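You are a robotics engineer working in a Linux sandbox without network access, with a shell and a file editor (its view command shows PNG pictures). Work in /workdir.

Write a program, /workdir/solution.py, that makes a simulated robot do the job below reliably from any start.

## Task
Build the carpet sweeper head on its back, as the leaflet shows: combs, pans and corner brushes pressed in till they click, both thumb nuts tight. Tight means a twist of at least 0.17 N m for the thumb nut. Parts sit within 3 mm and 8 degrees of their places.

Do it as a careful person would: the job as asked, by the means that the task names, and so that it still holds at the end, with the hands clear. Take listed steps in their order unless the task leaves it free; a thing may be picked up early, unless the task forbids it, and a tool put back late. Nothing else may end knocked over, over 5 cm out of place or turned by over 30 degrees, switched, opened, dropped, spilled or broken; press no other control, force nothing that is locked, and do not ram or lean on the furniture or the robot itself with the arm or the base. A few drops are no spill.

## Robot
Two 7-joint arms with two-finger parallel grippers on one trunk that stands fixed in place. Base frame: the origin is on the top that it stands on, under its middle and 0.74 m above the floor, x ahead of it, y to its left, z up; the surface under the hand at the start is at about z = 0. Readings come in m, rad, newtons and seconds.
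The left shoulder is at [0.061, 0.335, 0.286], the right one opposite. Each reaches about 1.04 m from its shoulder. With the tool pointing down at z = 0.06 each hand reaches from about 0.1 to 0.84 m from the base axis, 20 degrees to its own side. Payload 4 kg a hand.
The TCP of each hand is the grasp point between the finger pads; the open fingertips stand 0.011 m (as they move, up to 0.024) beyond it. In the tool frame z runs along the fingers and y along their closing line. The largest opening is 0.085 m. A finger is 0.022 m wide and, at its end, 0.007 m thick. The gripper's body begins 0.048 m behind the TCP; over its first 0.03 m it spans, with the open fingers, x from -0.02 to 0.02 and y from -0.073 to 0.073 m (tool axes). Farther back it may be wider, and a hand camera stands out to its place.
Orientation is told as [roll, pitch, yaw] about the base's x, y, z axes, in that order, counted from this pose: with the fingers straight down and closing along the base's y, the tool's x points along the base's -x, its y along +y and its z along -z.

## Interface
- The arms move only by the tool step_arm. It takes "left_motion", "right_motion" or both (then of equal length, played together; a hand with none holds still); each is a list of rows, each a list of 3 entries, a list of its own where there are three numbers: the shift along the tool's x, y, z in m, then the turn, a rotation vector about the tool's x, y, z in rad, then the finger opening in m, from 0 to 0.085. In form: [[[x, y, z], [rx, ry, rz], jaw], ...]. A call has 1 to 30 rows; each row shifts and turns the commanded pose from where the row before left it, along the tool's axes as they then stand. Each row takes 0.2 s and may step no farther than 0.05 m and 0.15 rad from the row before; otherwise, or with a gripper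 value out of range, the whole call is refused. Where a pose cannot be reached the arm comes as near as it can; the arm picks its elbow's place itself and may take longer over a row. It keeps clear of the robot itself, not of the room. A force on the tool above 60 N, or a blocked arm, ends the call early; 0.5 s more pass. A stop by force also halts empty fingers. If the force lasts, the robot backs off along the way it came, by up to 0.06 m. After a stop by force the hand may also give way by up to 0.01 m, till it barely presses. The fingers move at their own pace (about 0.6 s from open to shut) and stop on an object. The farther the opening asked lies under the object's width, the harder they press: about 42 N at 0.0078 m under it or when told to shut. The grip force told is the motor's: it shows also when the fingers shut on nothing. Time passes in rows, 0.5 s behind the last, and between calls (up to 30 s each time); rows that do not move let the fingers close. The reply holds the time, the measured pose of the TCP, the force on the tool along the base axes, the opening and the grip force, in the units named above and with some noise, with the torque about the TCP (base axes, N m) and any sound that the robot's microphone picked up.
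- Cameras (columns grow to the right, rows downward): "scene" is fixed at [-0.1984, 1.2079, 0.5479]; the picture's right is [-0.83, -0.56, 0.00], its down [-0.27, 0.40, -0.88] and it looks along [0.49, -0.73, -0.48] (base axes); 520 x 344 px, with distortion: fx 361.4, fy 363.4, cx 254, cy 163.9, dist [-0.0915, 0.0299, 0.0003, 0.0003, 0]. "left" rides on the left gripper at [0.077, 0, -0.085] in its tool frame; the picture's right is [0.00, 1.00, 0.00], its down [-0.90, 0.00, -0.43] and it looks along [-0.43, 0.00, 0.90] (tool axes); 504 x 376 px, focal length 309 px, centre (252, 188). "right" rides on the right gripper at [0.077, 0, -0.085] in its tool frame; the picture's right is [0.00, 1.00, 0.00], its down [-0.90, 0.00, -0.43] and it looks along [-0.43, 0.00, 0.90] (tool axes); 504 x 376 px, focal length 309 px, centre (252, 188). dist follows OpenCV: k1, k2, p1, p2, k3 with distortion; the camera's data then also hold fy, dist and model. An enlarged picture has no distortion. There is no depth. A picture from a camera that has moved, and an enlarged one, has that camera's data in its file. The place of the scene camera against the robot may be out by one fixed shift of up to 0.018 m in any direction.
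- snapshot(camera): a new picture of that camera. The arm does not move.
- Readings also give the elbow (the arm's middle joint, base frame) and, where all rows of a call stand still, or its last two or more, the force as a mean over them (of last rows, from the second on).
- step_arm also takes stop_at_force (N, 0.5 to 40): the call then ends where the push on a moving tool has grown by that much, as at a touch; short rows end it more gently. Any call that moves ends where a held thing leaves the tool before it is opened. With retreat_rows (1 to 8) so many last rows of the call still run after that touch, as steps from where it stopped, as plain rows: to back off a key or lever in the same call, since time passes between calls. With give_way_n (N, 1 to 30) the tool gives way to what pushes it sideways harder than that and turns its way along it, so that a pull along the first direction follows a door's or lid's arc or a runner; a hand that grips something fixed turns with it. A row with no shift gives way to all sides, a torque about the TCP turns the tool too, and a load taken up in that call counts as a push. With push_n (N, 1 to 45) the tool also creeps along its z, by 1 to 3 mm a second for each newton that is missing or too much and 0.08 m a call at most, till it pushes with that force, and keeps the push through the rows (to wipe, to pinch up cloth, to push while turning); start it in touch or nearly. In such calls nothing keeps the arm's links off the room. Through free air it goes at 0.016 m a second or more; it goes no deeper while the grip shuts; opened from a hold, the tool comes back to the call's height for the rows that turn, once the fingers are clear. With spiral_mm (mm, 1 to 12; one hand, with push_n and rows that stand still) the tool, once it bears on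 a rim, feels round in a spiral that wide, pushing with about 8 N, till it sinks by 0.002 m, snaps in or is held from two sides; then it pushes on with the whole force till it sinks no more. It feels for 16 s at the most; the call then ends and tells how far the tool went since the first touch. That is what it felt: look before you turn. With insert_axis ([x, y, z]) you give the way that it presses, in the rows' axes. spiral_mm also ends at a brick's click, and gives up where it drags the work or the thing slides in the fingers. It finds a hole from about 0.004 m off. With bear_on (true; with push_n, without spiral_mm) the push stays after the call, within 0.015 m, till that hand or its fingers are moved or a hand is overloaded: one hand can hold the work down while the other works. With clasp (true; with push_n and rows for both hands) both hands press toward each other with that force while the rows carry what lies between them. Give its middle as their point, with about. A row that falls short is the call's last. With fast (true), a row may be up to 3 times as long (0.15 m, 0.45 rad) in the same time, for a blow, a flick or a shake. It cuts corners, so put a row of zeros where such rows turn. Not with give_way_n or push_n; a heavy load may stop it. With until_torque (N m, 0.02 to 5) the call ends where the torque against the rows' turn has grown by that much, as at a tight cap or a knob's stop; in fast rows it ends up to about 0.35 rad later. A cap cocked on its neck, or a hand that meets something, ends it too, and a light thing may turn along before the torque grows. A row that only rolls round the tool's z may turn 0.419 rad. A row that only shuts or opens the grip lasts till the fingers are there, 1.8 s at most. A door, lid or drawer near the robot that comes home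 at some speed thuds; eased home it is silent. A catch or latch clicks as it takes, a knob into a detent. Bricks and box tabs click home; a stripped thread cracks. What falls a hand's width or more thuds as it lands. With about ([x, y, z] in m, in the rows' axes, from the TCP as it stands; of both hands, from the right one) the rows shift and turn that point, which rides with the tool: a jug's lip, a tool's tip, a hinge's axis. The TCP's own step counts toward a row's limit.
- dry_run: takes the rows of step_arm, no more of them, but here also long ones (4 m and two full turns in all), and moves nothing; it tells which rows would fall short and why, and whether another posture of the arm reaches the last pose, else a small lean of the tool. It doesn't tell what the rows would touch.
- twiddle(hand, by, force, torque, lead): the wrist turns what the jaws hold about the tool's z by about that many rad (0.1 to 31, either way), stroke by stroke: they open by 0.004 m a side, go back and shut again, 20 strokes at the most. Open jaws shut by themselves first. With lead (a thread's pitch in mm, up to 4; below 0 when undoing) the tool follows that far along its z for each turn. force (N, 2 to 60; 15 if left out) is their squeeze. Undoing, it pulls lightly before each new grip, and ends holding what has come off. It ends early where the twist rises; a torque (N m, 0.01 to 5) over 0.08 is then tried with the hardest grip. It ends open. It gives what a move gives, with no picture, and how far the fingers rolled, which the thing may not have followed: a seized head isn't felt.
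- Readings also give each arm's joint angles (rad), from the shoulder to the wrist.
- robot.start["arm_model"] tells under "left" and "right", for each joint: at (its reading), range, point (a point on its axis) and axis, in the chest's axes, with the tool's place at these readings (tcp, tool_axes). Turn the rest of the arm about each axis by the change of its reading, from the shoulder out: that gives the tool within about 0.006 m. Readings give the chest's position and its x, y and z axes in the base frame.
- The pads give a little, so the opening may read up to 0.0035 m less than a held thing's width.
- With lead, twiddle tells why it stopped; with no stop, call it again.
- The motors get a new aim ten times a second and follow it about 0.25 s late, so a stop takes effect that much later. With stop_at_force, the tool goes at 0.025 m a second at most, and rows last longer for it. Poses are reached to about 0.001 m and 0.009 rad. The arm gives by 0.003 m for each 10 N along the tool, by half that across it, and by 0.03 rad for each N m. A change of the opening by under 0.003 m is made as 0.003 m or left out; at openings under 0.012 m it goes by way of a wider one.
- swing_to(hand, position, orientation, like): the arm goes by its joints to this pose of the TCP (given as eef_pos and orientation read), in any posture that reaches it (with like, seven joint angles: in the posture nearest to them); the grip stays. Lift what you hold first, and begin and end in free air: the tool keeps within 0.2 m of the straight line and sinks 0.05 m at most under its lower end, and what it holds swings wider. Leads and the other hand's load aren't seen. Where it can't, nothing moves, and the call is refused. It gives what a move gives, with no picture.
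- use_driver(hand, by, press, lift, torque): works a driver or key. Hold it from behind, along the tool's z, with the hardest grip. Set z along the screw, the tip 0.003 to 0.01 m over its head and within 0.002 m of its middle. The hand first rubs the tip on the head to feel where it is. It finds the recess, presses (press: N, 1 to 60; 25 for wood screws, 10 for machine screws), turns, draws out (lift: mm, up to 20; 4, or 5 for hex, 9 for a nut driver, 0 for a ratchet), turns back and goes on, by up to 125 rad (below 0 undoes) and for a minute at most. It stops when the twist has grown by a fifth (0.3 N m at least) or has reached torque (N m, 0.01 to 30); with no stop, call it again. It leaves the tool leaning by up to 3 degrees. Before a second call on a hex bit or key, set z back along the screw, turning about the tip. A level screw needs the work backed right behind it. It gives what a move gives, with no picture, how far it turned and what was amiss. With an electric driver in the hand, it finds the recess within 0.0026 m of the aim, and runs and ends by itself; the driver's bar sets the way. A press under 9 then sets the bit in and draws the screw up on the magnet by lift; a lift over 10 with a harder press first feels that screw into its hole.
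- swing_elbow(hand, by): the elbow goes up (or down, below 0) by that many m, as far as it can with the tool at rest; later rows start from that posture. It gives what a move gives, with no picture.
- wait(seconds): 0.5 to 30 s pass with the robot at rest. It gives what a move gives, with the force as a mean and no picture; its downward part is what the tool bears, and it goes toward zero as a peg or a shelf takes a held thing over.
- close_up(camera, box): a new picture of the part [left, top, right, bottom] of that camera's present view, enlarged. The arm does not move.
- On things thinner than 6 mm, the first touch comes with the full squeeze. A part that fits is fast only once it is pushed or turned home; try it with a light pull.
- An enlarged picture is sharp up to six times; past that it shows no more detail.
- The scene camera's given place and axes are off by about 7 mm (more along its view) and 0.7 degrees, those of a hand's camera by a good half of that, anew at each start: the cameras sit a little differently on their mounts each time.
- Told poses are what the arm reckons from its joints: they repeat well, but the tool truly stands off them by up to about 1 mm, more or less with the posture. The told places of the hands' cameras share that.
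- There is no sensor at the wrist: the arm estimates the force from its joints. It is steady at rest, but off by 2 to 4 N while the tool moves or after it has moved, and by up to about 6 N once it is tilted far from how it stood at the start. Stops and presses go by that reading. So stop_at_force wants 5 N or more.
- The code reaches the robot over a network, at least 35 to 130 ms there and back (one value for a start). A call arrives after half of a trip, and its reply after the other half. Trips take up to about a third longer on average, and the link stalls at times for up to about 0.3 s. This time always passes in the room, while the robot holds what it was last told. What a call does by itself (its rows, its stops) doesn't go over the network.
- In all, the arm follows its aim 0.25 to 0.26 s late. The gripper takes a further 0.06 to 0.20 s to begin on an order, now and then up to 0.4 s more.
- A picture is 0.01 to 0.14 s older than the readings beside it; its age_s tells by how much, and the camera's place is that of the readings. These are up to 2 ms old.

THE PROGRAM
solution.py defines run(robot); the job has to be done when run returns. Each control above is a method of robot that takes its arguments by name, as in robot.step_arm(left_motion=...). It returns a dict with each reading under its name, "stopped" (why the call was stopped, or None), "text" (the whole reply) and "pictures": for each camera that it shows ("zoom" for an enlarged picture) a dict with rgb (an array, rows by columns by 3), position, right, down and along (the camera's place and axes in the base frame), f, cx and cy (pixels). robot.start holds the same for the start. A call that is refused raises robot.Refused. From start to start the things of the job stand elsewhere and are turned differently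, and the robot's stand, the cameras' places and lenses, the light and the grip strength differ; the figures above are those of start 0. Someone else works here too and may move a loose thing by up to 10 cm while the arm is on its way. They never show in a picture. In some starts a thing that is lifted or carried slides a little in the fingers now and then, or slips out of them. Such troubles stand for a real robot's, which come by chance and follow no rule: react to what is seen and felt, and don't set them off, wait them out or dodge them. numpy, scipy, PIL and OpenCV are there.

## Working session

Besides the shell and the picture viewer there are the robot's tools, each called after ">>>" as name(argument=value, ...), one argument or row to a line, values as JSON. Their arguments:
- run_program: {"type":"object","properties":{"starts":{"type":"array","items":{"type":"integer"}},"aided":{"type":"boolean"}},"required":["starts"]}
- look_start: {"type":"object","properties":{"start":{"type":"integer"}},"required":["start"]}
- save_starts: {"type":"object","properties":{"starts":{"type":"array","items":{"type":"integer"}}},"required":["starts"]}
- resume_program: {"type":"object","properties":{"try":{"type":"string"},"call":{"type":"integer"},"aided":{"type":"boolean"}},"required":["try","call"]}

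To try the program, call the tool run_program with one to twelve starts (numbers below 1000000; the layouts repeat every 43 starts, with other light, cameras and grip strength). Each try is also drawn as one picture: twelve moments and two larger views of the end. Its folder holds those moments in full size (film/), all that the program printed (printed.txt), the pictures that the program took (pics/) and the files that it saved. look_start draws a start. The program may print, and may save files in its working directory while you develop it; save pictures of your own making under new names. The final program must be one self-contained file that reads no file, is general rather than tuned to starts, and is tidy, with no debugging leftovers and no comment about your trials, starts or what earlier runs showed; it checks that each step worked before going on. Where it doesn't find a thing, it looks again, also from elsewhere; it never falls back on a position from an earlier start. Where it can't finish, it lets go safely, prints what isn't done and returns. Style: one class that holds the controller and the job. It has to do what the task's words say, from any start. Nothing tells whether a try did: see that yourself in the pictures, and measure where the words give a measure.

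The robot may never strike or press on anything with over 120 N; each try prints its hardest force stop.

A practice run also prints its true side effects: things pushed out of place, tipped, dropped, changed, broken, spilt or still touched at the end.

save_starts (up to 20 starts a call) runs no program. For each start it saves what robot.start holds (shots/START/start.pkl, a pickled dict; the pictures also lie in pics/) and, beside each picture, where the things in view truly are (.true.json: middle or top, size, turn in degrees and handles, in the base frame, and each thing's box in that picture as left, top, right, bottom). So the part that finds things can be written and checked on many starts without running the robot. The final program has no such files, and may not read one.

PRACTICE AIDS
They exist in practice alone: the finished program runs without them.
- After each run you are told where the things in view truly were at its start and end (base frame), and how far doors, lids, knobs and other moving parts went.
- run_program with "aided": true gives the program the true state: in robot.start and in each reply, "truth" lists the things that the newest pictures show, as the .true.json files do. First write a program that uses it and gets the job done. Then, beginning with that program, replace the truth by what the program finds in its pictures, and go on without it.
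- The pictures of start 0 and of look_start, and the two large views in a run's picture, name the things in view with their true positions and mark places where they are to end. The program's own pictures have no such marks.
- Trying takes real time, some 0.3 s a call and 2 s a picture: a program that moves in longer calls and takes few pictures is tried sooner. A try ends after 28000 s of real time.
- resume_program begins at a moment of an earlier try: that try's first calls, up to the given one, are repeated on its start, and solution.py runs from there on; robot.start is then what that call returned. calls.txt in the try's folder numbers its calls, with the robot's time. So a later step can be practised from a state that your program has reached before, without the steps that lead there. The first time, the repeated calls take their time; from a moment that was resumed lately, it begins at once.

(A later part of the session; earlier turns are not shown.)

View /workdir/v/a.png

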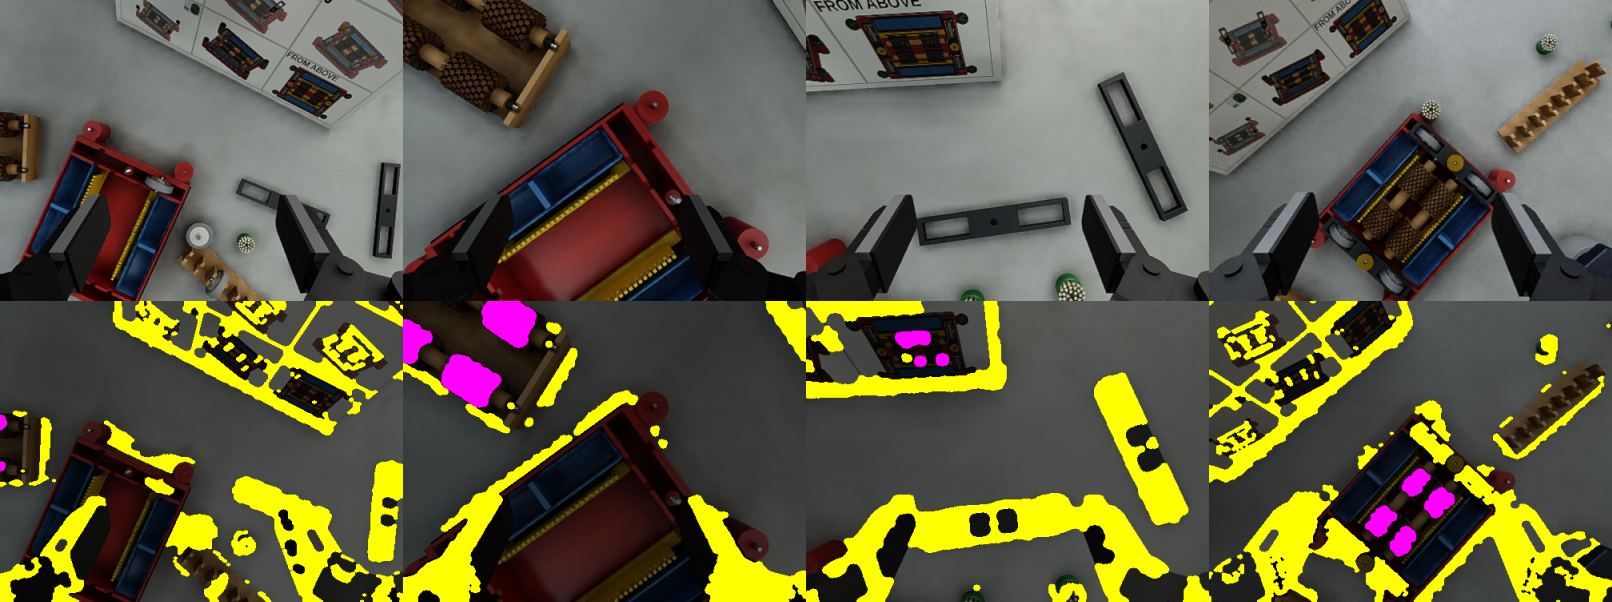

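```bash
cd /workdir && wc -l src/*.py && ls dev runs | head -150
```

```text
  193 src/1_geom.py
   93 src/2_models.py
  244 src/3_vision.py
  181 src/4_finding.py
  340 src/5_planning.py
  661 src/6_builder.py
 1712 total
dev:
base.py
brief.py
build.py
crop.py
ed.py
he24left.pkl
he24right.pkl
he26left.pkl
he26right.pkl
he37left.pkl
he37right.pkl
hold.py
hook.py
layouts.py
lib.py
m_f.py
m_g.py
m_h.py
m_p.py
m_pan.py
m_q.py
meas.py
mont.py
multi.py
restore.py
resume.py
show.py
t_b.py
t_brush.py
t_find.py
t_mask.py
t_pan.py
t_plan.py
t_plan2.py
t_q.py
t_slide.py
t_survey.py
t_x.py
topdown.py
tr.sh
x_data.py
x_nut.py
x_servo.py
x_tq.py

runs:
002_start1
004_start0
005_start1
006_start1
007_start14
007_start24
007_start26
007_start3
007_start37
007_start7
008_start1
008_start16
009_start16
010_start1
010_start16
010_start20
010_start35
011_start1
011_start16
011_start2
011_start20
011_start4
011_start5
012_start1
013_start1
014_start4
015_start1
015_start2
015_start35
015_start38
015_start5
015_start7
016_start0
016_start1
016_start10
016_start11
016_start13
016_start2
016_start21
016_start3
016_start38
016_start6
016_start8
016_start9
```

```bash
cd /workdir && cat src/1_geom.py src/2_models.py
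```

```text
"""Build a carpet sweeper head with two arms, in the order of its leaflet.

Every thing is modelled by boxes and cylinders. It is found by its colour and measured by
fitting the model's edges to a hand camera's picture. A held part and its seat are measured
in the same picture, so that the errors of camera and arm drop out. Lengths are in metres,
those of the models in millimetres; a pose is a 4 x 4 matrix.
"""
from contextlib import suppress
from functools import lru_cache
from itertools import islice, product
from types import SimpleNamespace as Record

import cv2
import numpy as np
from numpy.linalg import inv, norm
from scipy.optimize import linear_sum_assignment
from scipy.spatial import cKDTree
from scipy.spatial.transform import Rotation

MM = 0.001
PI = np.pi
BOTH = (-1, 1)
HANDS = ("left", "right")
OTHER = {"left": "right", "right": "left"}
SIDE = {"left": 1, "right": -1}


# ---------------------------------------------------------------- poses

def pose(position=(0, 0, 0), turn=(0, 0, 0)):
    result = np.eye(4)
    result[:3, :3] = cv2.Rodrigues(np.array(turn, float))[0]
    result[:3, 3] = position
    return result


def shift(x=0.0, y=0.0, z=0.0):
    return pose((x, y, z))


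def spin(x=0.0, y=0.0, z=0.0):
    return pose(turn=(x, y, z))


def apply(frame, points):
    return np.asarray(points) @ frame[:3, :3].T + frame[:3, 3]


def turn_of(frame):
    return Rotation.from_matrix(frame[:3, :3]).as_rotvec()


def wrap(angle):
    return (angle + PI) % (2 * PI) - PI


def gap(a, b):
    """Distance between two poses as seen from above."""
    return norm(a[:2, 3] - b[:2, 3])


def upright(frame):
    """The pose at that place and heading that stands flat on the table."""
    return pose((*frame[:2, 3], 0), (0, 0, np.arctan2(frame[1, 0], frame[0, 0])))


def plumb(tool):
    """The tool's frame, turned about the closing line so that its z points as nearly down as it can."""
    return tool @ spin(y=np.arctan2(-tool[2, 0], -tool[2, 2]))


DOWN = spin(x=PI)
READING_ZERO = spin(y=PI)
NOMINAL_MOUNT = shift(0.0768, 0, -0.0846) @ spin(y=-0.445) @ spin(z=PI / 2)


# ---------------------------------------------------------------- solids

def box(x0, x1, y0, y1, z0, z1, round_about=-1):
    return [min(x0, x1), min(y0, y1), min(z0, z1), max(x0, x1), max(y0, y1), max(z0, z1), round_about]


def post(x, y, radius, z0, z1):
    return box(x - radius, x + radius, y - radius, y + radius, z0, z1, 2)


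def axle(radius, x0, x1):
    return box(x0, x1, -radius, radius, -radius, radius, 0)


def solid(blocks):
    """The union of boxes and cylinders."""
    blocks = np.array(blocks, float)
    low, high, axis = blocks[:, :3] * MM, blocks[:, 3:6] * MM, blocks[:, 6].astype(int)
    return Record(middle=(low + high) / 2, half=(high - low) / 2, axis=axis, low=low.min(0), high=high.max(0),
                  radial=(axis[:, None] >= 0) & (np.arange(3) != axis[:, None]),
                  radius=norm(np.maximum(-low.min(0), high.max(0))))


def distance(shape, points):
    """Signed distance from each point to the solid."""
    offset = np.abs(points[:, None] - shape.middle)
    beyond = offset - shape.half
    is_round = shape.axis >= 0
    if is_round.any():
        radial = shape.radial[is_round]
        rim = norm(offset[:, is_round] * radial, axis=2) - (shape.half[is_round] * radial).max(1)
        end = (beyond[:, is_round] * ~radial).sum(2)
        beyond[:, is_round] = np.stack([rim, end, np.full_like(rim, -1)], 2)
    return (norm(np.maximum(beyond, 0), axis=2) + np.minimum(beyond.max(2), 0)).min(1)


def passages(shape, points, ends, grow):
    """Where the line from each point (0) to its end (1) enters and leaves each block; NaN where it misses."""
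    half = shape.half + grow
    start = (points[:, None] - shape.middle) / half
    way = (ends - points)[:, None] / half + 1e-9
    a = (way * way * shape.radial).sum(2) + 1e-12
    b = (start * way * shape.radial).sum(2)
    square = b * b - a * ((start * start * shape.radial).sum(2) - 1)
    root = np.sqrt(np.maximum(square, 0))
    enter = np.maximum((-start / way - 1 / np.abs(way)).max(2), (-b - root) / a)
    leave = np.minimum((-start / way + 1 / np.abs(way)).min(2), (-b + root) / a)
    return np.where((square > 0) & (leave > enter), (enter, leave), np.nan)


def crosses(shape, points, eye, grow=-0.05 * MM, behind=False):
    """Whether the solid lies between each point and the eye (or, with behind, anywhere on that line)."""
    enter, leave = passages(shape, points, eye, grow)
    return (np.isfinite(enter) if behind else (leave > 0) & (enter < 1)).any(1)


def spaced(length, step):
    """Evenly spread values within -1..1, about a step apart on that length."""
    count = max(1, round(length / step))
    return (2 * np.arange(count) + 1) / count - 1


def modelled(blocks, step, holes=(), tinted=None, edgeless=()):
    """A solid with samples of its convex edges, and of the inside of its first (tinted) blocks."""
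    shape, unit, rows = solid([*blocks, *edgeless]), np.eye(3), []
    shape.step, shape.edged = step * MM, len(blocks)
    for middle, half, axis in zip(shape.middle[:len(blocks)], shape.half, shape.axis):
        for k in range(3) if axis < 0 else [axis]:
            along, a, b = unit[k], unit[(k + 1) % 3], unit[(k + 2) % 3]
            if axis < 0:
                rows += [(middle + half * (t * along + i * a + j * b), along, a, b)
                         for t in spaced(2 * half[k], shape.step) for i in BOTH for j in BOTH]
                continue
            for angle in PI * spaced(max(2 * PI * half @ a, 10 * shape.step), shape.step):
                out = np.cos(angle) * a + np.sin(angle) * b
                rows += [(middle + half * (out + i * along), np.cross(along, out), out, along) for i in BOTH]
    points, tangents, a, b = np.array(rows).transpose(1, 0, 2)
    filled = sum(distance(shape, points + 0.15 * MM * (i * a + j * b)) < 0 for i in BOTH for j in BOTH)
    shape.points, shape.tangents = points[filled == 1], tangents[filled == 1]
    for radius, z in holes:
        angle = PI * spaced(24, 1)
        out = np.c_[np.cos(angle), np.sin(angle), 0 * angle]
        shape.points = np.r_[shape.points, (radius * out + [0, 0, z]) * MM]
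        shape.tangents = np.r_[shape.tangents, np.cross([0, 0, 1], out)]
    cloud = np.random.default_rng(0).uniform(shape.low, shape.high, (3000, 3))
    shape.filling = cloud[distance(solid([*blocks[:tinted], *edgeless]), cloud) < -0.6 * MM][:80]
    return shape


def edges_seen(shape, eye):
    """Points and tangents of the edges and cylinder flanks that show from the eye."""
    points, tangents = [shape.points], [shape.tangents]
    for middle, half, axis, radial in zip(shape.middle[:shape.edged], shape.half, shape.axis, shape.radial):
        towards, radius = (eye - middle) * radial, (half * radial).max()
        if axis < 0 or norm(towards) < 1.2 * radius:
            continue
        along, cosine = np.eye(3)[axis], radius / norm(towards)
        line = middle + cosine ** 2 * towards + np.outer(spaced(2 * half[axis], shape.step), half * along)
        aside = cosine * np.sqrt(1 - cosine ** 2) * np.cross(along, towards)
        points += [line + aside, line - aside]
        tangents += [np.tile(along, (2 * len(line), 1))]
    points, tangents = np.vstack(points), np.vstack(tangents)
    shown = ~crosses(shape, points, eye)
    return points[shown], tangents[shown]


def skin(shape, step):
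    """Points on the surface of a solid, for clearance checks."""
    found = []
    for middle, half, radial in zip(shape.middle, shape.half, shape.radial):
        grid = np.stack(np.meshgrid(*[np.linspace(-1, 1, 2 + int(2 * h / step)) for h in half]), -1).reshape(-1, 3)
        grid = grid[np.abs(grid).max(1) == 1]
        grid /= np.where(radial, np.maximum(1, norm(grid * radial, axis=1))[:, None], 1)
        found.append(middle + half * grid)
    return np.vstack(found)


# ---------------------------------------------------------------- the kit

def housing_shape():
    blocks = [box(-118, 118, -98, 98, 0, 4)] + [post(s * 135, t * 80, 14.85, 0, 44) for s in BOTH for t in BOTH]
    for s in BOTH:
        blocks += [box(-118, 118, s * 94.85, s * 98, 0, 43.9), box(s * 114.8, s * 118, -98, 98, 0, 43.9),
                   box(-88, 88, s * 37.5, s * 39.5, 1, 8.8), box(-88, 88, s * 54.5, s * 56.5, 1, 8.8),
                   box(s * 86, s * 90.5, -96, 96, 1, 37), box(s * 109.85, s * 116, -96, 96, 1, 37),
                   post(s * 100.2, 0, 7, 1, 44), post(s * 100.2, 0, 3, 1, 59.5),
                   box(-114, 114, s * 97, s * 100.7, 17, 26.2),
                   box(s * 86, s * 90.5, -18.6, 18.6, 1, 44), box(s * 109.85, s * 116, -48.1, 48.1, 1, 44)]
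        for t in BOTH:
            blocks += [box(s * 86, s * 90.5, t * 26.4, t * 48.1, 1, 44), box(s * 86, s * 90.5, t * 55.9, t * 96, 1, 44),
                       box(s * 109.85, s * 116, t * 55.9, t * 96, 1, 44), box(s * 116, s * 130, t * 69, t * 91, 0, 40),
                       post(s * 135, t * 80, 2.3, 1, 53.3)]
    return modelled(blocks, 3, tinted=1)


def rack_shape():
    blocks = [box(-95, 95, -25, 25, 0, 4.5)]
    for x in RACK_SLOTS:
        for s in BOTH:
            blocks += [box(x + s * 10.1, x + s * 15.2, y0, y1, 1, top)
                       for y0, y1, top in ((-12, 12, 27), (-12, -4, 34), (4, 12, 34))]
    return modelled(blocks, 3, tinted=1)


def cradle_shape():
    blocks = [box(-92, 92, -54.6, 54.6, 0, 4.5)]
    for s in BOTH:
        blocks += [box(s * 86, s * 92, y0, y1, 1, top)
                   for y0, y1, top in ((-54.6, 54.6, 25), (-54.6, -40, 32), (-32, 32, 32), (40, 54.6, 32))]
    return modelled(blocks, 3)


RACK_SLOTS = (-78, -26, 26, 78)
SHAPES = {
    "housing": housing_shape(),
    "rack": rack_shape(),
    "cradle": cradle_shape(),
    "comb": modelled([box(-84.9, 84.9, -6.95, 6.95, 0.2, 3.8), box(-70, 70, -1.5, 1.5, 1, 37.7)], 2),
    "pan": modelled([box(-83.1, 83.1, -15.05, 15.05, 0, 1), box(-3, 3, -14.95, 14.95, 1, 39.95)]
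                    + [box(-83.5, 83.5, s * 15.95, s * 18.5, 31.8, 32.4) for s in BOTH]
                    + [box(s * 83.55, s * 85.5, -16, 16, 31.8, 32.4) for s in BOTH], 2.5,
                    edgeless=[block for s in BOTH for x, y, z in ((83.1, 15.05, 0.5), (84.3, 16.8, 16)) for block in (
                        box(-x, x, s * (y - 2), s * y, z, z + 16), box(s * (x - 2), s * x, -y, y, z, z + 16))]),
    "wheel": modelled([axle(23.2, -4.5, 4.5), axle(21.7, -6, 6), axle(16.5, -6.25, 6.25), axle(4.5, -9, 9),
                       axle(3, -13.2, 13.2)], 1.5, tinted=2),
    "roller": modelled([axle(20.5, -64.5, -16.4), axle(20.5, 16.4, 64.5), axle(8.6, -78.2, 78.2),
                        axle(4.9, -85.1, 85.1), axle(3, -89.2, 89.2)], 2, tinted=2),
    "guard": modelled([box(-14.45, 14.45, -27.4, 27.4, 0.2, 7.8)]
                      + [box(s * 9.75, s * 14.45, -82.85, 82.85, 0.2, 7.8) for s in BOTH]
                      + [box(-14.45, 14.45, s * 76.7, s * 82.85, 0.2, 7.8) for s in BOTH], 2,
                      holes=((3.55, 7.9), (3.55, 0.1))),
    "nut": modelled([post(0, 0, 12.4, 0, 10.5)], 1, holes=((3.2, 10.5), (3.2, 0))),
    "brush": modelled([post(0, 0, 13.9, 0.3, 9.8)], 1, edgeless=[post(0, 0, 12.5, 1, 19)]),
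}
BULKS = dict(SHAPES, brush=modelled([post(0, 0, 13.9, 0, 19)], 1),
             leaflet=solid([box(-93 + 8.7 * k, 97, -210, 210, 0, 13.3 * (k + 1)) for k in range(20)]),
             wall=solid([box(115, 400, -1500, 1500, 0, 1000)]),
             robot=solid([post(0, 0, 50, 0, 55), post(0, 0, 25, 0, 120), box(-100, 78, -28, 28, 105, 135),
                          post(-60, 0, 42, 105, 145), box(-60, 15, -18, 18, 120, 300), box(-260, -30, -18, 18, 250, 900),
                          post(60, 330, 47, 0, 340), post(60, -330, 47, 0, 340)]))
SKINS = {kind: skin(BULKS[kind], 0.005) for kind in SHAPES}


def fingertip(opening):
    """How far the fingertips stand beyond the TCP; they move on an arc."""
    return np.sqrt(0.0575 ** 2 - (opening / 2 - 0.0057) ** 2) - 0.0332


@lru_cache(maxsize=None)
def gripper(opening_mm):
    """The hand at that opening: what hides things from its camera, and its surface in three degrees of detail."""
    y, tip = opening_mm / 2, fingertip(opening_mm * MM) / MM
    fingers, links = [], []
    for s in BOTH:
        fingers += [box(-11, 11, s * y, s * (y + 7.5), tip - 37.5, tip),
                    box(-7, 7, s * (y + 7), s * (y + 12), tip - 37.5, tip - 6)]
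        links += [box(-14, 14, s * y, s * (y + 18), tip - 52, tip - 36),
                  box(-20, 20, s * y, s * (y + 32), tip - 62, tip - 43),
                  box(-20, 20, 0, s * (y / 2 + 52), -100, tip - 60)]
    body = [post(0, 0, 47, -330, -85), box(35, 104, -16, 16, -118, -76), box(-62, -35, -18, 18, -110, -66),
            box(30, 88, -46, 46, -165, -125)]
    return Record(shape=solid(fingers + links), fingers=skin(solid(fingers), 0.005),
                  links=skin(solid(links), 0.014), body=skin(solid(body), 0.03))


OPEN_PADS = modelled([block for s in BOTH for block in (
    box(-10.95, 11, s * 42.85, s * 49.55, -26.8, 7.8), box(0, 11.2, s * 44.27, s * 49.55, -25.8, 6.8),
    box(-8.5, 8.5, s * 42.85, s * 49.55, 0, 10.8))], 1.2)
```

```bash
cd /workdir && cat src/3_vision.py
```

```text
# ---------------------------------------------------------------- pictures

def make_view(picture, tool, mount, opening):
    image = cv2.GaussianBlur(picture["rgb"].astype(np.float32), (0, 0), 0.7)
    return Record(image=image, tool=tool, camera=tool @ mount, f=picture["f"], masks={},
                  centre=np.array([picture["cx"], picture["cy"]]) - 0.5,
                  hand=(gripper(round(opening / MM)).shape, tool))


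def project(view, points):
    local = (points - view.camera[:3, 3]) @ view.camera[:3, :3]
    return local[..., :2] / np.maximum(local[..., 2:], 0.01) * view.f + view.centre


def rays(view, pixels):
    flat = (pixels - view.centre) / view.f
    return np.c_[flat, np.ones(len(flat))] @ view.camera[:3, :3].T


def on_level(view, pixels, z):
    """Where the pixels' rays meet the level z."""
    way, eye = rays(view, pixels), view.camera[:3, 3]
    return eye + way * ((z - eye[2]) / np.minimum(way[:, 2:], -0.05))


def in_frame(view, pixels, border=3):
    return ((pixels > border) & (pixels < np.array(view.image.shape[1::-1]) - 1 - border)).all(-1)


def sample(image, pixels, outside=None):
    border = cv2.BORDER_REPLICATE if outside is None else cv2.BORDER_CONSTANT
    return cv2.remap(image, np.clip(pixels, -9, 9999).astype(np.float32), None, cv2.INTER_LINEAR,
                     borderMode=border, borderValue=outside or 0)


def covered(view, points, blockers, grow=1.2 * MM):
    """Whether each point is hidden by one of the (shape, pose) pairs."""
    hidden = np.zeros(len(points), bool)
    for shape, frame in blockers:
        back = inv(frame)
        hidden |= crosses(shape, apply(back, points), apply(back, view.camera[:3, 3]), grow)
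    return hidden


def colour_mask(view, colour):
    """1 where the picture has that colour, 0 where it has not, and NaN behind the fingers."""
    if not view.masks:
        image = view.image
        light = image.max(2)
        plain = (light - image.min(2) < 0.3 * light) & (light > 0.7 * np.percentile(light, 70))
        grey = np.median(image[plain], axis=0) if plain.sum() > 500 else np.full(3, 140.0)
        tint = (image / grey).astype(np.float32)
        hue, strength, value = cv2.split(cv2.cvtColor(tint, cv2.COLOR_RGB2HSV))
        vivid = strength * value > 0.05
        around = cv2.morphologyEx(cv2.blur(value, (3, 3)), cv2.MORPH_CLOSE, patch(view, 0.045))
        red = vivid & ((hue < 14) | (hue > 340)) & (strength > 0.38)
        green = (hue > 75) & (hue < 170) & (strength > 0.17) & (strength * value > 0.035)
        excess_green = np.maximum(tint[..., 1] - tint[..., [0, 2]].max(2), 0)
        rows, columns = light.shape
        grid = np.mgrid[2:rows:4, 2:columns:4][::-1].transpose(1, 2, 0)
        fingers = covered(view, view.camera[:3, 3] + rays(view, grid.reshape(-1, 2)), [view.hand])
        fingers = cv2.resize(fingers.reshape(grid.shape[:2]).astype(np.float32), (columns, rows)) > 0.2
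        masks = {
            "red": red | (strength > 0.3) & cv2.morphologyEx(np.uint8(red), cv2.MORPH_CLOSE, patch(view, 0.12)),
            "yellow": vivid & (hue > 36) & (hue < 68) & (strength > np.clip(1.5 - value, 0.16, 0.55)),
            "wood": vivid & (hue > 15) & (hue < 43) & (strength > 0.27),
            "green": green,
            "greenness": 1.5 * excess_green / (cv2.dilate(excess_green, np.ones((25, 25))) + 0.06),
            "tufted": cv2.morphologyEx(green | speckled(view, value, strength < 0.45), cv2.MORPH_CLOSE, disc(view, 0.008)),
            "blue": vivid & (hue > 195) & (hue < 235) & (strength > 0.38),
            "dark": (value < 0.62 * around) & (strength * value < 0.13),
            "inked": (strength > 0.3) | (value < 0.6 * around),
            "bare": (strength < 0.22) & (value > 0.7 * around),
            "grey": strength < 0.22}
        view.masks = {name: np.where(fingers, np.nan, mask).astype(np.float32) for name, mask in masks.items()}
    return view.masks[colour]


def patch(view, width, form=cv2.MORPH_RECT):
    """A square of pixels that is about that wide on the table."""
    return cv2.getStructuringElement(form, (max(3, int(width * view.f / view.camera[2, 3]) | 1),) * 2)


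def disc(view, width):
    return patch(view, width, cv2.MORPH_ELLIPSE)


def speckled(view, value, pale):
    """Where the picture is speckled as by tufts of bristles; from afar they show as corners only."""
    if view.camera[2, 3] > 0.31:
        speckle = np.sqrt(np.abs(cv2.cornerMinEigenVal(value, 5))) > 0.028 * (cv2.blur(value, (5, 5)) + 0.05)
        return cv2.erode(cv2.morphologyEx(np.uint8(speckle & pale), cv2.MORPH_OPEN, disc(view, 0.016)), disc(view, 0))
    high, low = (cv2.morphologyEx(value, way, disc(view, 0.005)) for way in (cv2.MORPH_CLOSE, cv2.MORPH_OPEN))
    return solidified((high - low > 0.2 * (high + 0.07)) & pale, disc(view, 0.003), disc(view, 0.01))


def solidified(mask, gaps, specks):
    """The mask with gaps of one size filled and specks of another taken away."""
    return cv2.morphologyEx(cv2.morphologyEx(np.uint8(mask), cv2.MORPH_CLOSE, gaps), cv2.MORPH_OPEN, specks)


def search(score, spread, count=1000, rounds=4):
    """Random search around zero that narrows down on the best trials; score(trials, fineness)."""
    random = np.random.default_rng(1)
    best = np.zeros((1, len(spread)))
    for k in range(rounds):
        noise = random.normal(size=(count, len(spread))) * spread * (0.6 * 0.45 ** k if k else 1.2)
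        trials = np.r_[best, best[random.integers(len(best), size=count)] + noise]
        scores = score(trials, 0.5 ** k)
        best = trials[np.argsort(-scores)[:max(3, 24 >> k)]]
    return best[0], scores.max()


def visible_edges(shape, frame, view, blockers, outline):
    """Points on the edges of a solid or a tracing that are in sight, and the direction across each edge."""
    eye = apply(inv(frame), view.camera[:3, 3])
    is_tracing = not hasattr(shape, "middle")
    points, tangents = (shape.points, shape.tangents) if is_tracing else edges_seen(shape, eye)
    keep = in_frame(view, project(view, apply(frame, points)))
    keep[keep] = ~covered(view, apply(frame, points[keep]), blockers)
    points, across = points[keep], np.cross(tangents[keep], points[keep] - eye)
    across /= norm(across, axis=1, keepdims=True) + 1e-12
    if outline and not is_tracing:
        ahead, back = (crosses(shape, points + s * 0.7 * MM * across, eye, behind=True) for s in (1, -1))
        points, across = points[ahead != back], (across * np.where(ahead, -1, 1)[:, None])[ahead != back]
    return apply(frame, points), across @ frame[:3, :3].T


def edge_model(shape, frame, view, about, blockers, outline):
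    """The model's visible edge points in the picture: pixels, normals, their change with the pose, px per m."""
    world, across = visible_edges(shape, frame, view, blockers, outline)
    normals = (across @ view.camera[:3, :3])[:, :2]
    length = norm(normals, axis=1, keepdims=True) + 1e-9
    scale = view.f / ((world - view.camera[:3, 3]) @ view.camera[:3, 2:3]) / length
    local = across @ about[:3, :3]
    slopes = np.c_[local, np.cross(apply(inv(about), world), local)] * scale
    return project(view, world), normals / length, slopes, scale[:, 0]


def edge_profiles(image, pixels, normals, offsets):
    """Contrast across each edge point at these offsets; in a mask, the fall from inside to outside."""
    image = image if image.ndim == 3 else cv2.GaussianBlur(image, (3, 3), 0.8)
    step = offsets[1] - offsets[0]
    line = np.r_[offsets[0] - step, offsets, offsets[-1] + step]
    spots = pixels[:, None] + line[:, None] * normals[:, None]
    along = (normals[:, ::-1] * [1, -1])[:, None]
    values = sum(sample(image, spots + k * along) for k in (-1.7, 0, 1.7)) / 3
    fall = values[:, :-2] - values[:, 2:]
    return norm(fall, axis=2) if image.ndim == 3 else 60 * np.maximum(np.nan_to_num(fall), 0)


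def edge_peaks(image, pixels, normals):
    """Strength and offset of the edges that cross each normal near its point."""
    offsets = np.arange(-7, 7.1, 0.5)
    contrast = edge_profiles(image, pixels, normals, offsets)
    left, middle, right = contrast[:, :-2], contrast[:, 1:-1], contrast[:, 2:]
    return (middle * ((middle >= left) & (middle >= right) & (middle > 3)),
            offsets[1:-1] + 0.25 * (right - left) / np.maximum(2 * middle - left - right, 1e-3))


def nearest_edges(peaks, places, expected, slack):
    """For each point, the strength of the best edge near the expected offset, and how far it lies from there."""
    misses = np.clip(places - expected[:, None], -20, 20)
    pick = np.arange(len(peaks)), (np.sqrt(peaks) * np.exp(-(misses / slack[:, None]) ** 2)).argmax(1)
    return peaks[pick], np.where(peaks[pick] > 0, misses[pick], 0)


def trace(shape, frame, view, blockers):
    """A tracing of a thing: all the edges that the picture shows on it, laid onto its solid."""
    slopes = np.stack([cv2.Sobel(view.image, -1, 1, 0), cv2.Sobel(view.image, -1, 0, 1)], -1)
    rows, columns = np.nonzero(cv2.Canny(*np.moveaxis(slopes, -1, 0).astype(np.int16).copy(), 25, 50, L2gradient=True))
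    pixels, slopes = np.c_[columns, rows].astype(float), slopes[rows, columns]
    normals = slopes[np.arange(len(rows)), norm(slopes, axis=2).argmax(1)]
    normals /= norm(normals, axis=1, keepdims=True)
    misses = nearest_edges(*edge_peaks(view.image, pixels, normals), 0 * rows, 1 + 0 * rows)[1]
    way, eye = rays(view, pixels + misses[:, None] * normals), view.camera[:3, 3]
    depth = np.fmin.reduce(passages(shape, apply(inv(frame), [eye]), apply(inv(frame), eye + way), 0.6 * MM)[0], 1)
    points, tangents = eye + way * depth[:, None], np.cross(way, normals @ view.camera[:3, :2].T)
    keep = np.isfinite(depth) & (np.abs(misses) < 1)
    keep[keep] = ~covered(view, points[keep], blockers)
    return Record(points=apply(inv(frame), points[keep]), tangents=tangents[keep] @ frame[:3, :3])


def align(shape, frame, view, spread, about=None, blockers=None, mask=None):
    """Fit a model's edges to a picture, or its outline to a mask.

    spread is the doubt about the pose: three shifts and three turns in the frame about.
    Gives the fitted pose and the share of the model's edge points that lie on an edge (NaN if too few show).
    """
    about = pose(frame[:3, 3]) if about is None else about
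    blockers = [view.hand] if blockers is None else blockers
    image = view.image if mask is None else mask
    spread, change, share = np.array(spread, float), np.zeros(6), 0.0

    def moved():
        return about @ pose(change[:3], change[3:]) @ inv(about) @ frame

    for doubt in (1.0, 0.25, 0.0):
        pixels, normals, slopes, scale = edge_model(shape, moved(), view, about, blockers, mask is not None)
        if len(pixels) < 15:
            return frame, np.nan
        wander = norm(slopes * spread * doubt, axis=1)
        if np.percentile(wander, 90) > 1:
            some = slice(None, None, 1 + len(pixels) // 500)
            change += best_overlay(image, pixels[some], normals[some], slopes[some], spread, doubt, change)
        if doubt < 1:
            change, share = snap_to_edges(image, pixels, normals, slopes, scale, spread, change)
    return moved(), share


def best_overlay(image, pixels, normals, slopes, spread, doubt, change):
    """The change of pose that lays the most edge points on contrast."""
    wander = np.percentile(norm(slopes * spread * doubt, axis=1), 90)
    step = max(1.0, wander / 20)
    count = int(3 * wander / step) + 4
    contrast = edge_profiles(image, pixels, normals, step * np.arange(-count, count + 1))
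    contrast = (contrast / (contrast + 25)).astype(np.float32)
    starts = np.arange(len(pixels)) * (2 * count + 1)

    def score(trials, fineness):
        width = int(0.3 * wander * fineness / step) | 1
        table = cv2.blur(cv2.dilate(contrast, np.ones((1, width), np.uint8)), (width, 1))
        table[:, [0, -1]] = 0
        index = np.clip(trials @ slopes.T / step + count + 0.5, 0, 2 * count).astype(int)
        return table.ravel()[index + starts].mean(1) - 0.003 * (((change + trials) / spread) ** 2).sum(1)

    return search(score, spread * doubt)[0]


def snap_to_edges(image, pixels, normals, slopes, scale, spread, start):
    """Robust least squares on the nearest strong edges. In the share of hits, the rarest direction counts extra."""
    peaks, places = edge_peaks(image, pixels, normals)
    tolerance = np.maximum(0.7, 0.3 * MM * scale)
    change = start.copy()
    for slack in (3, 2, 1.5, 1, 1, 1):
        strength, miss = nearest_edges(peaks, places, slopes @ (change - start), 2 * slack * tolerance)
        weight = strength / (strength + 10) / (1 + (miss / (slack * tolerance)) ** 2) / tolerance ** 2
        weight *= min(1, 150 / len(pixels))
        change += np.linalg.solve((slopes.T * weight) @ slopes + np.diag(spread ** -2),
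                                  slopes.T @ (weight * miss) - change / spread ** 2)
    rare = (normals @ np.linalg.eigh(normals.T @ normals)[1][:, 0]) ** 4 + 1e-9
    return change, np.average((strength > 5) & (np.abs(miss) < 1.5 * tolerance), weights=1 + rare / rare.mean())
```

```bash
cd /workdir && cat src/4_finding.py
```

```text
# ---------------------------------------------------------------- finding things

COLOURS = {"housing": "red", "rack": "wood", "cradle": "wood", "comb": "yellow", "pan": "blue", "wheel": "grey",
           "roller": "wood", "guard": "dark", "nut": "yellow", "brush": "tufted"}
TILTS = {"comb": (0, 1.728), "pan": (0, PI / 2, PI), "brush": (0, PI / 2, PI), "nut": (0, PI / 2)}
ON_TABLE = (0.004, 0.004, 0.0005, 0.003, 0.003, 0.03)


def new_thing(kind, frame, base=None, lost=False):
    """A thing on the table or on a base. It has a seat once it is built in, and remembers where it was not found."""
    return Record(kind=kind, frame=frame, base=base, lost=lost, seat=None, mistaken=[])


def resting(kind, tilt=0.0):
    """The pose of a thing that rests on the table at the origin, tipped about its x."""
    points = apply(spin(x=tilt), SKINS[kind])
    low, high = points.min(0), points.max(0)
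    return shift(0, -(low[1] + high[1]) / 2, -low[2]) @ spin(x=tilt)


def levelled(kind, frame):
    """The resting pose nearest to that pose."""
    rest = max((resting(kind, s * tilt) for tilt in TILTS.get(kind, [0]) for s in BOTH), key=lambda rest: rest[2, :3] @ frame[2, :3])
    return upright(frame @ inv(rest)) @ rest


def contents(kind, frame):
    """Kind and pose of the parts that a full holder bears."""
    if kind == "rack":
        return [("wheel", frame @ shift(x * MM, 0, 0.030)) for x in RACK_SLOTS]
    return [("roller", frame @ shift(0, s * 0.036, 0.028)) for s in BOTH if kind == "cradle"]


def placed(trials, points):
    """The points, turned and shifted on the table by each trial (x, y, yaw)."""
    flat = (points[:, 0] + 1j * points[:, 1]) * np.exp(1j * trials[:, 2:]) + trials[:, :1] + 1j * trials[:, 1:2]
    return np.stack([flat.real, flat.imag, np.broadcast_to(points[:, 2], flat.shape)], -1)


def coverage(views, colour, points):
    """For each set of points, the share of their sightings that show the colour."""
    total = count = 0
    for view in views:
        values = sample(colour_mask(view, colour), project(view, points), outside=np.nan)
        total, count = total + np.nansum(values, -1), count + np.isfinite(values).sum(-1)
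    return total / np.maximum(count, 0.8 * points.shape[-2])


def best_places(views, colour, inside, outside, trials, spread, turns=(0,)):
    """Near the best trial, turned each way, the place where the inside points show the colour and the outside ones don't."""
    def score(some):
        return coverage(views, colour, placed(some, inside)) - 0.7 * coverage(views, colour, placed(some, outside))

    for start in trials[score(trials).argmax()] + np.outer(turns, (0, 0, 1)):
        change, best = search(lambda some, _: score(start + some), np.array(spread), count=200)
        x, y, yaw = start + change
        yield pose((x, y, 0), (0, 0, yaw)), best


@lru_cache(maxsize=None)
def probes(kind, tilt):
    """Points within a resting thing, and points on the table around it."""
    rest, shape = resting(kind, tilt), SHAPES[kind]
    reach = shape.radius + 0.02
    ground = np.random.default_rng(0).uniform((-reach, -reach, 0), (reach, reach, 0), (4000, 3))
    outline = apply(rest, SKINS[kind])[:, :2]
    away = cKDTree(outline).query(ground[:, :2])[0]
    return apply(rest, shape.filling), ground[(away > 0.004) & (away < 0.011)][:60]


def shown_share(view, points):
    """The share of the points that lie in the picture and not behind the fingers."""
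    return np.isfinite(sample(colour_mask(view, "red"), project(view, points)[None], outside=np.nan)).mean()


def sightings(kind, views, tilts, others, near=None, within=0.0):
    """Things of a kind that rest on the table beside the others, the likeliest first.

    With near, only those within that distance of this pose.
    """
    shape, colour, random, found = SHAPES[kind], COLOURS[kind], np.random.default_rng(2), []
    size = np.sort(shape.high - shape.low)
    for view in views:
        mask = cv2.morphologyEx(np.uint8(colour_mask(view, colour) == 1), cv2.MORPH_CLOSE,
                                patch(view, 0.018 if kind == "rack" else 0.004))
        count, labels, stats, _ = cv2.connectedComponentsWithStats(mask)
        areas = stats[:, cv2.CC_STAT_AREA] * (view.camera[2, 3] / view.f) ** 2 / (size[1] * size[2])
        for label in np.flatnonzero((areas > 0.08) & (areas < 12) & (np.arange(count) > 0)):
            pixels = random.permutation(np.argwhere(labels == label)[:, ::-1])[:500]
            spots = on_level(view, pixels, size[0] / 2)
            spots = spots[~covered(view, spots, bulks(others), grow=0.002)]
            if near is not None:
                spots = spots[norm(spots[:, :2] - near[:2, 3], axis=1) < within + shape.radius]
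            for _ in range(3):
                spots = spots[~covered(view, spots, bulks(found), grow=0.006)]
                if areas[label] * len(spots) < (0.2 if areas[label] > 0.5 else 0.06) * len(pixels):
                    break
                thing = max((fit for tilt in tilts for fit in fit_blob(kind, views, tilt, spots, random)),
                            key=lambda fit: fit.quality, default=None)
                if thing is None or thing.quality < 0.3:
                    break
                found.append(thing)
    found = [thing for thing in found if near is None or gap(thing.frame, near) < within]
    found = [thing for thing in found if stands_free(thing, views, others)]
    found.sort(key=lambda thing: -thing.quality)
    return [a for k, a in enumerate(found) if not any(overlap(a, b) for b in found[:k])]


def stands_free(thing, views, others):
    """Whether a sighting is more than a piece of some other thing."""
    points = apply(thing.frame, SHAPES[thing.kind].filling)
    return not any(overlap(thing, other, -0.002) for other in others) and any(
        shown_share(view, points) > 0.3 and covered(view, points, bulks(others)).mean() < 0.5 for view in views)


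def overlap(a, b, grow=0.004):
    points = apply(inv(b.frame) @ a.frame, SHAPES[a.kind].filling)
    return np.mean(distance(BULKS[b.kind], points) < grow) > 0.15


def bulks(things):
    return [(BULKS[thing.kind], thing.frame) for thing in things]


def fit_blob(kind, views, tilt, spots, random):
    """Lay a resting thing over the spots of a coloured blob, in each way that gives about the same outline."""
    shape, colour = SHAPES[kind], COLOURS[kind]
    shares = [shown_share(view, spots) for view in views]
    views = [views[k] for k in np.argsort(shares)[::-1][:3] if shares[k] > 0]
    trials = np.c_[spots[random.integers(len(spots), size=700), :2], random.uniform(-PI, PI, 700)]
    turns = (0, PI / 2) if kind == "housing" else (0, PI) if 0 < tilt < PI else (0,)
    for place, score in best_places(views, colour, *probes(kind, tilt), trials, (0.15 * shape.radius,) * 2 + (0.12,), turns):
        if score > 0.35:
            frame = place @ resting(kind, tilt)
            shown = [shown_share(view, apply(frame, shape.filling)) for view in views]
            fits = [measure(kind, frame, view, 2.5, [view.hand] + [(SHAPES[part], at) for part, at in contents(kind, frame)])
                    for view, share in zip(views, shown) if share >= 0.9 * max(shown)]
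            frame, quality = max(fits, key=lambda fit: np.nan_to_num(fit[1]))
            yield Record(kind=kind, frame=frame, quality=np.nan_to_num(quality) * likeness(kind, frame, views))


def measure(kind, frame, view, doubt, blockers):
    """Fit a resting thing, first to its colour's outline and then to its edges; gives pose and share of edges."""
    spread = np.multiply(ON_TABLE, (doubt, doubt, 1, 1, 1, doubt))
    frame, outline = align(BULKS[kind], frame, view, spread, blockers=blockers, mask=colour_mask(view, COLOURS[kind]))
    frame, edges = fit_edges(kind, frame, view, np.multiply(ON_TABLE, 0.5), blockers)
    return frame, edges if np.isnan(outline) else (outline + edges) / 2


def fit_edges(kind, frame, view, spread, blockers, about=None):
    """Fit a thing to its edges; a brush to the outline of its green body or, where its tufts hide that, to theirs."""
    if kind != "brush":
        return align(SHAPES[kind], frame, view, spread, about, blockers)
    eye = apply(inv(frame), view.camera[:3, 3])
    shape, colour = (BULKS[kind], "tufted") if eye[2] > 0.96 * norm(eye) else (SHAPES[kind], "greenness")
    return align(shape, frame, view, spread, about, blockers, colour_mask(view, colour))


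def likeness(kind, frame, views):
    """How well the colours within a thing's outline bear it out, from 0 to 1."""
    filling = apply(frame, SHAPES[kind].filling)[None]
    share = coverage(views, COLOURS[kind], filling)[0]
    if kind == "brush":
        share *= min(1, 0.6 + 4 * max(coverage([view], "green", filling)[0] for view in views))
        share *= min(1, 1.3 - coverage(views, "dark", filling)[0])
    return share


def find_leaflet(views, housing):
    """The leaflet stands behind the housing; its nine red drawings give its place."""
    def face(across, up):
        return np.array([(-0.097 + 0.55 * u, a, 0.835 * u) for a in across for u in up])

    drawings = face([y + d for y in (-0.135, 0, 0.135) for d in (-0.025, 0, 0.025)],
                    [u + d for u in (0.047, 0.122, 0.214) for d in (-0.008, 0.008)])
    margins = np.r_[face((-0.205, -0.069, 0.069, 0.205), np.linspace(0.01, 0.26, 8)),
                    face(np.linspace(-0.2, 0.2, 9), (0.003, 0.085, 0.17, 0.27))]
    trials = np.random.default_rng(3).uniform(-1, 1, (3000, 3)) * (0.15, 0.15, 0.5) + (*housing[:2, 3], 0) + (0.31, 0, 0)
    return next(best_places(views, "inked", drawings, margins, trials, (0.02, 0.02, 0.08)))[0]
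```

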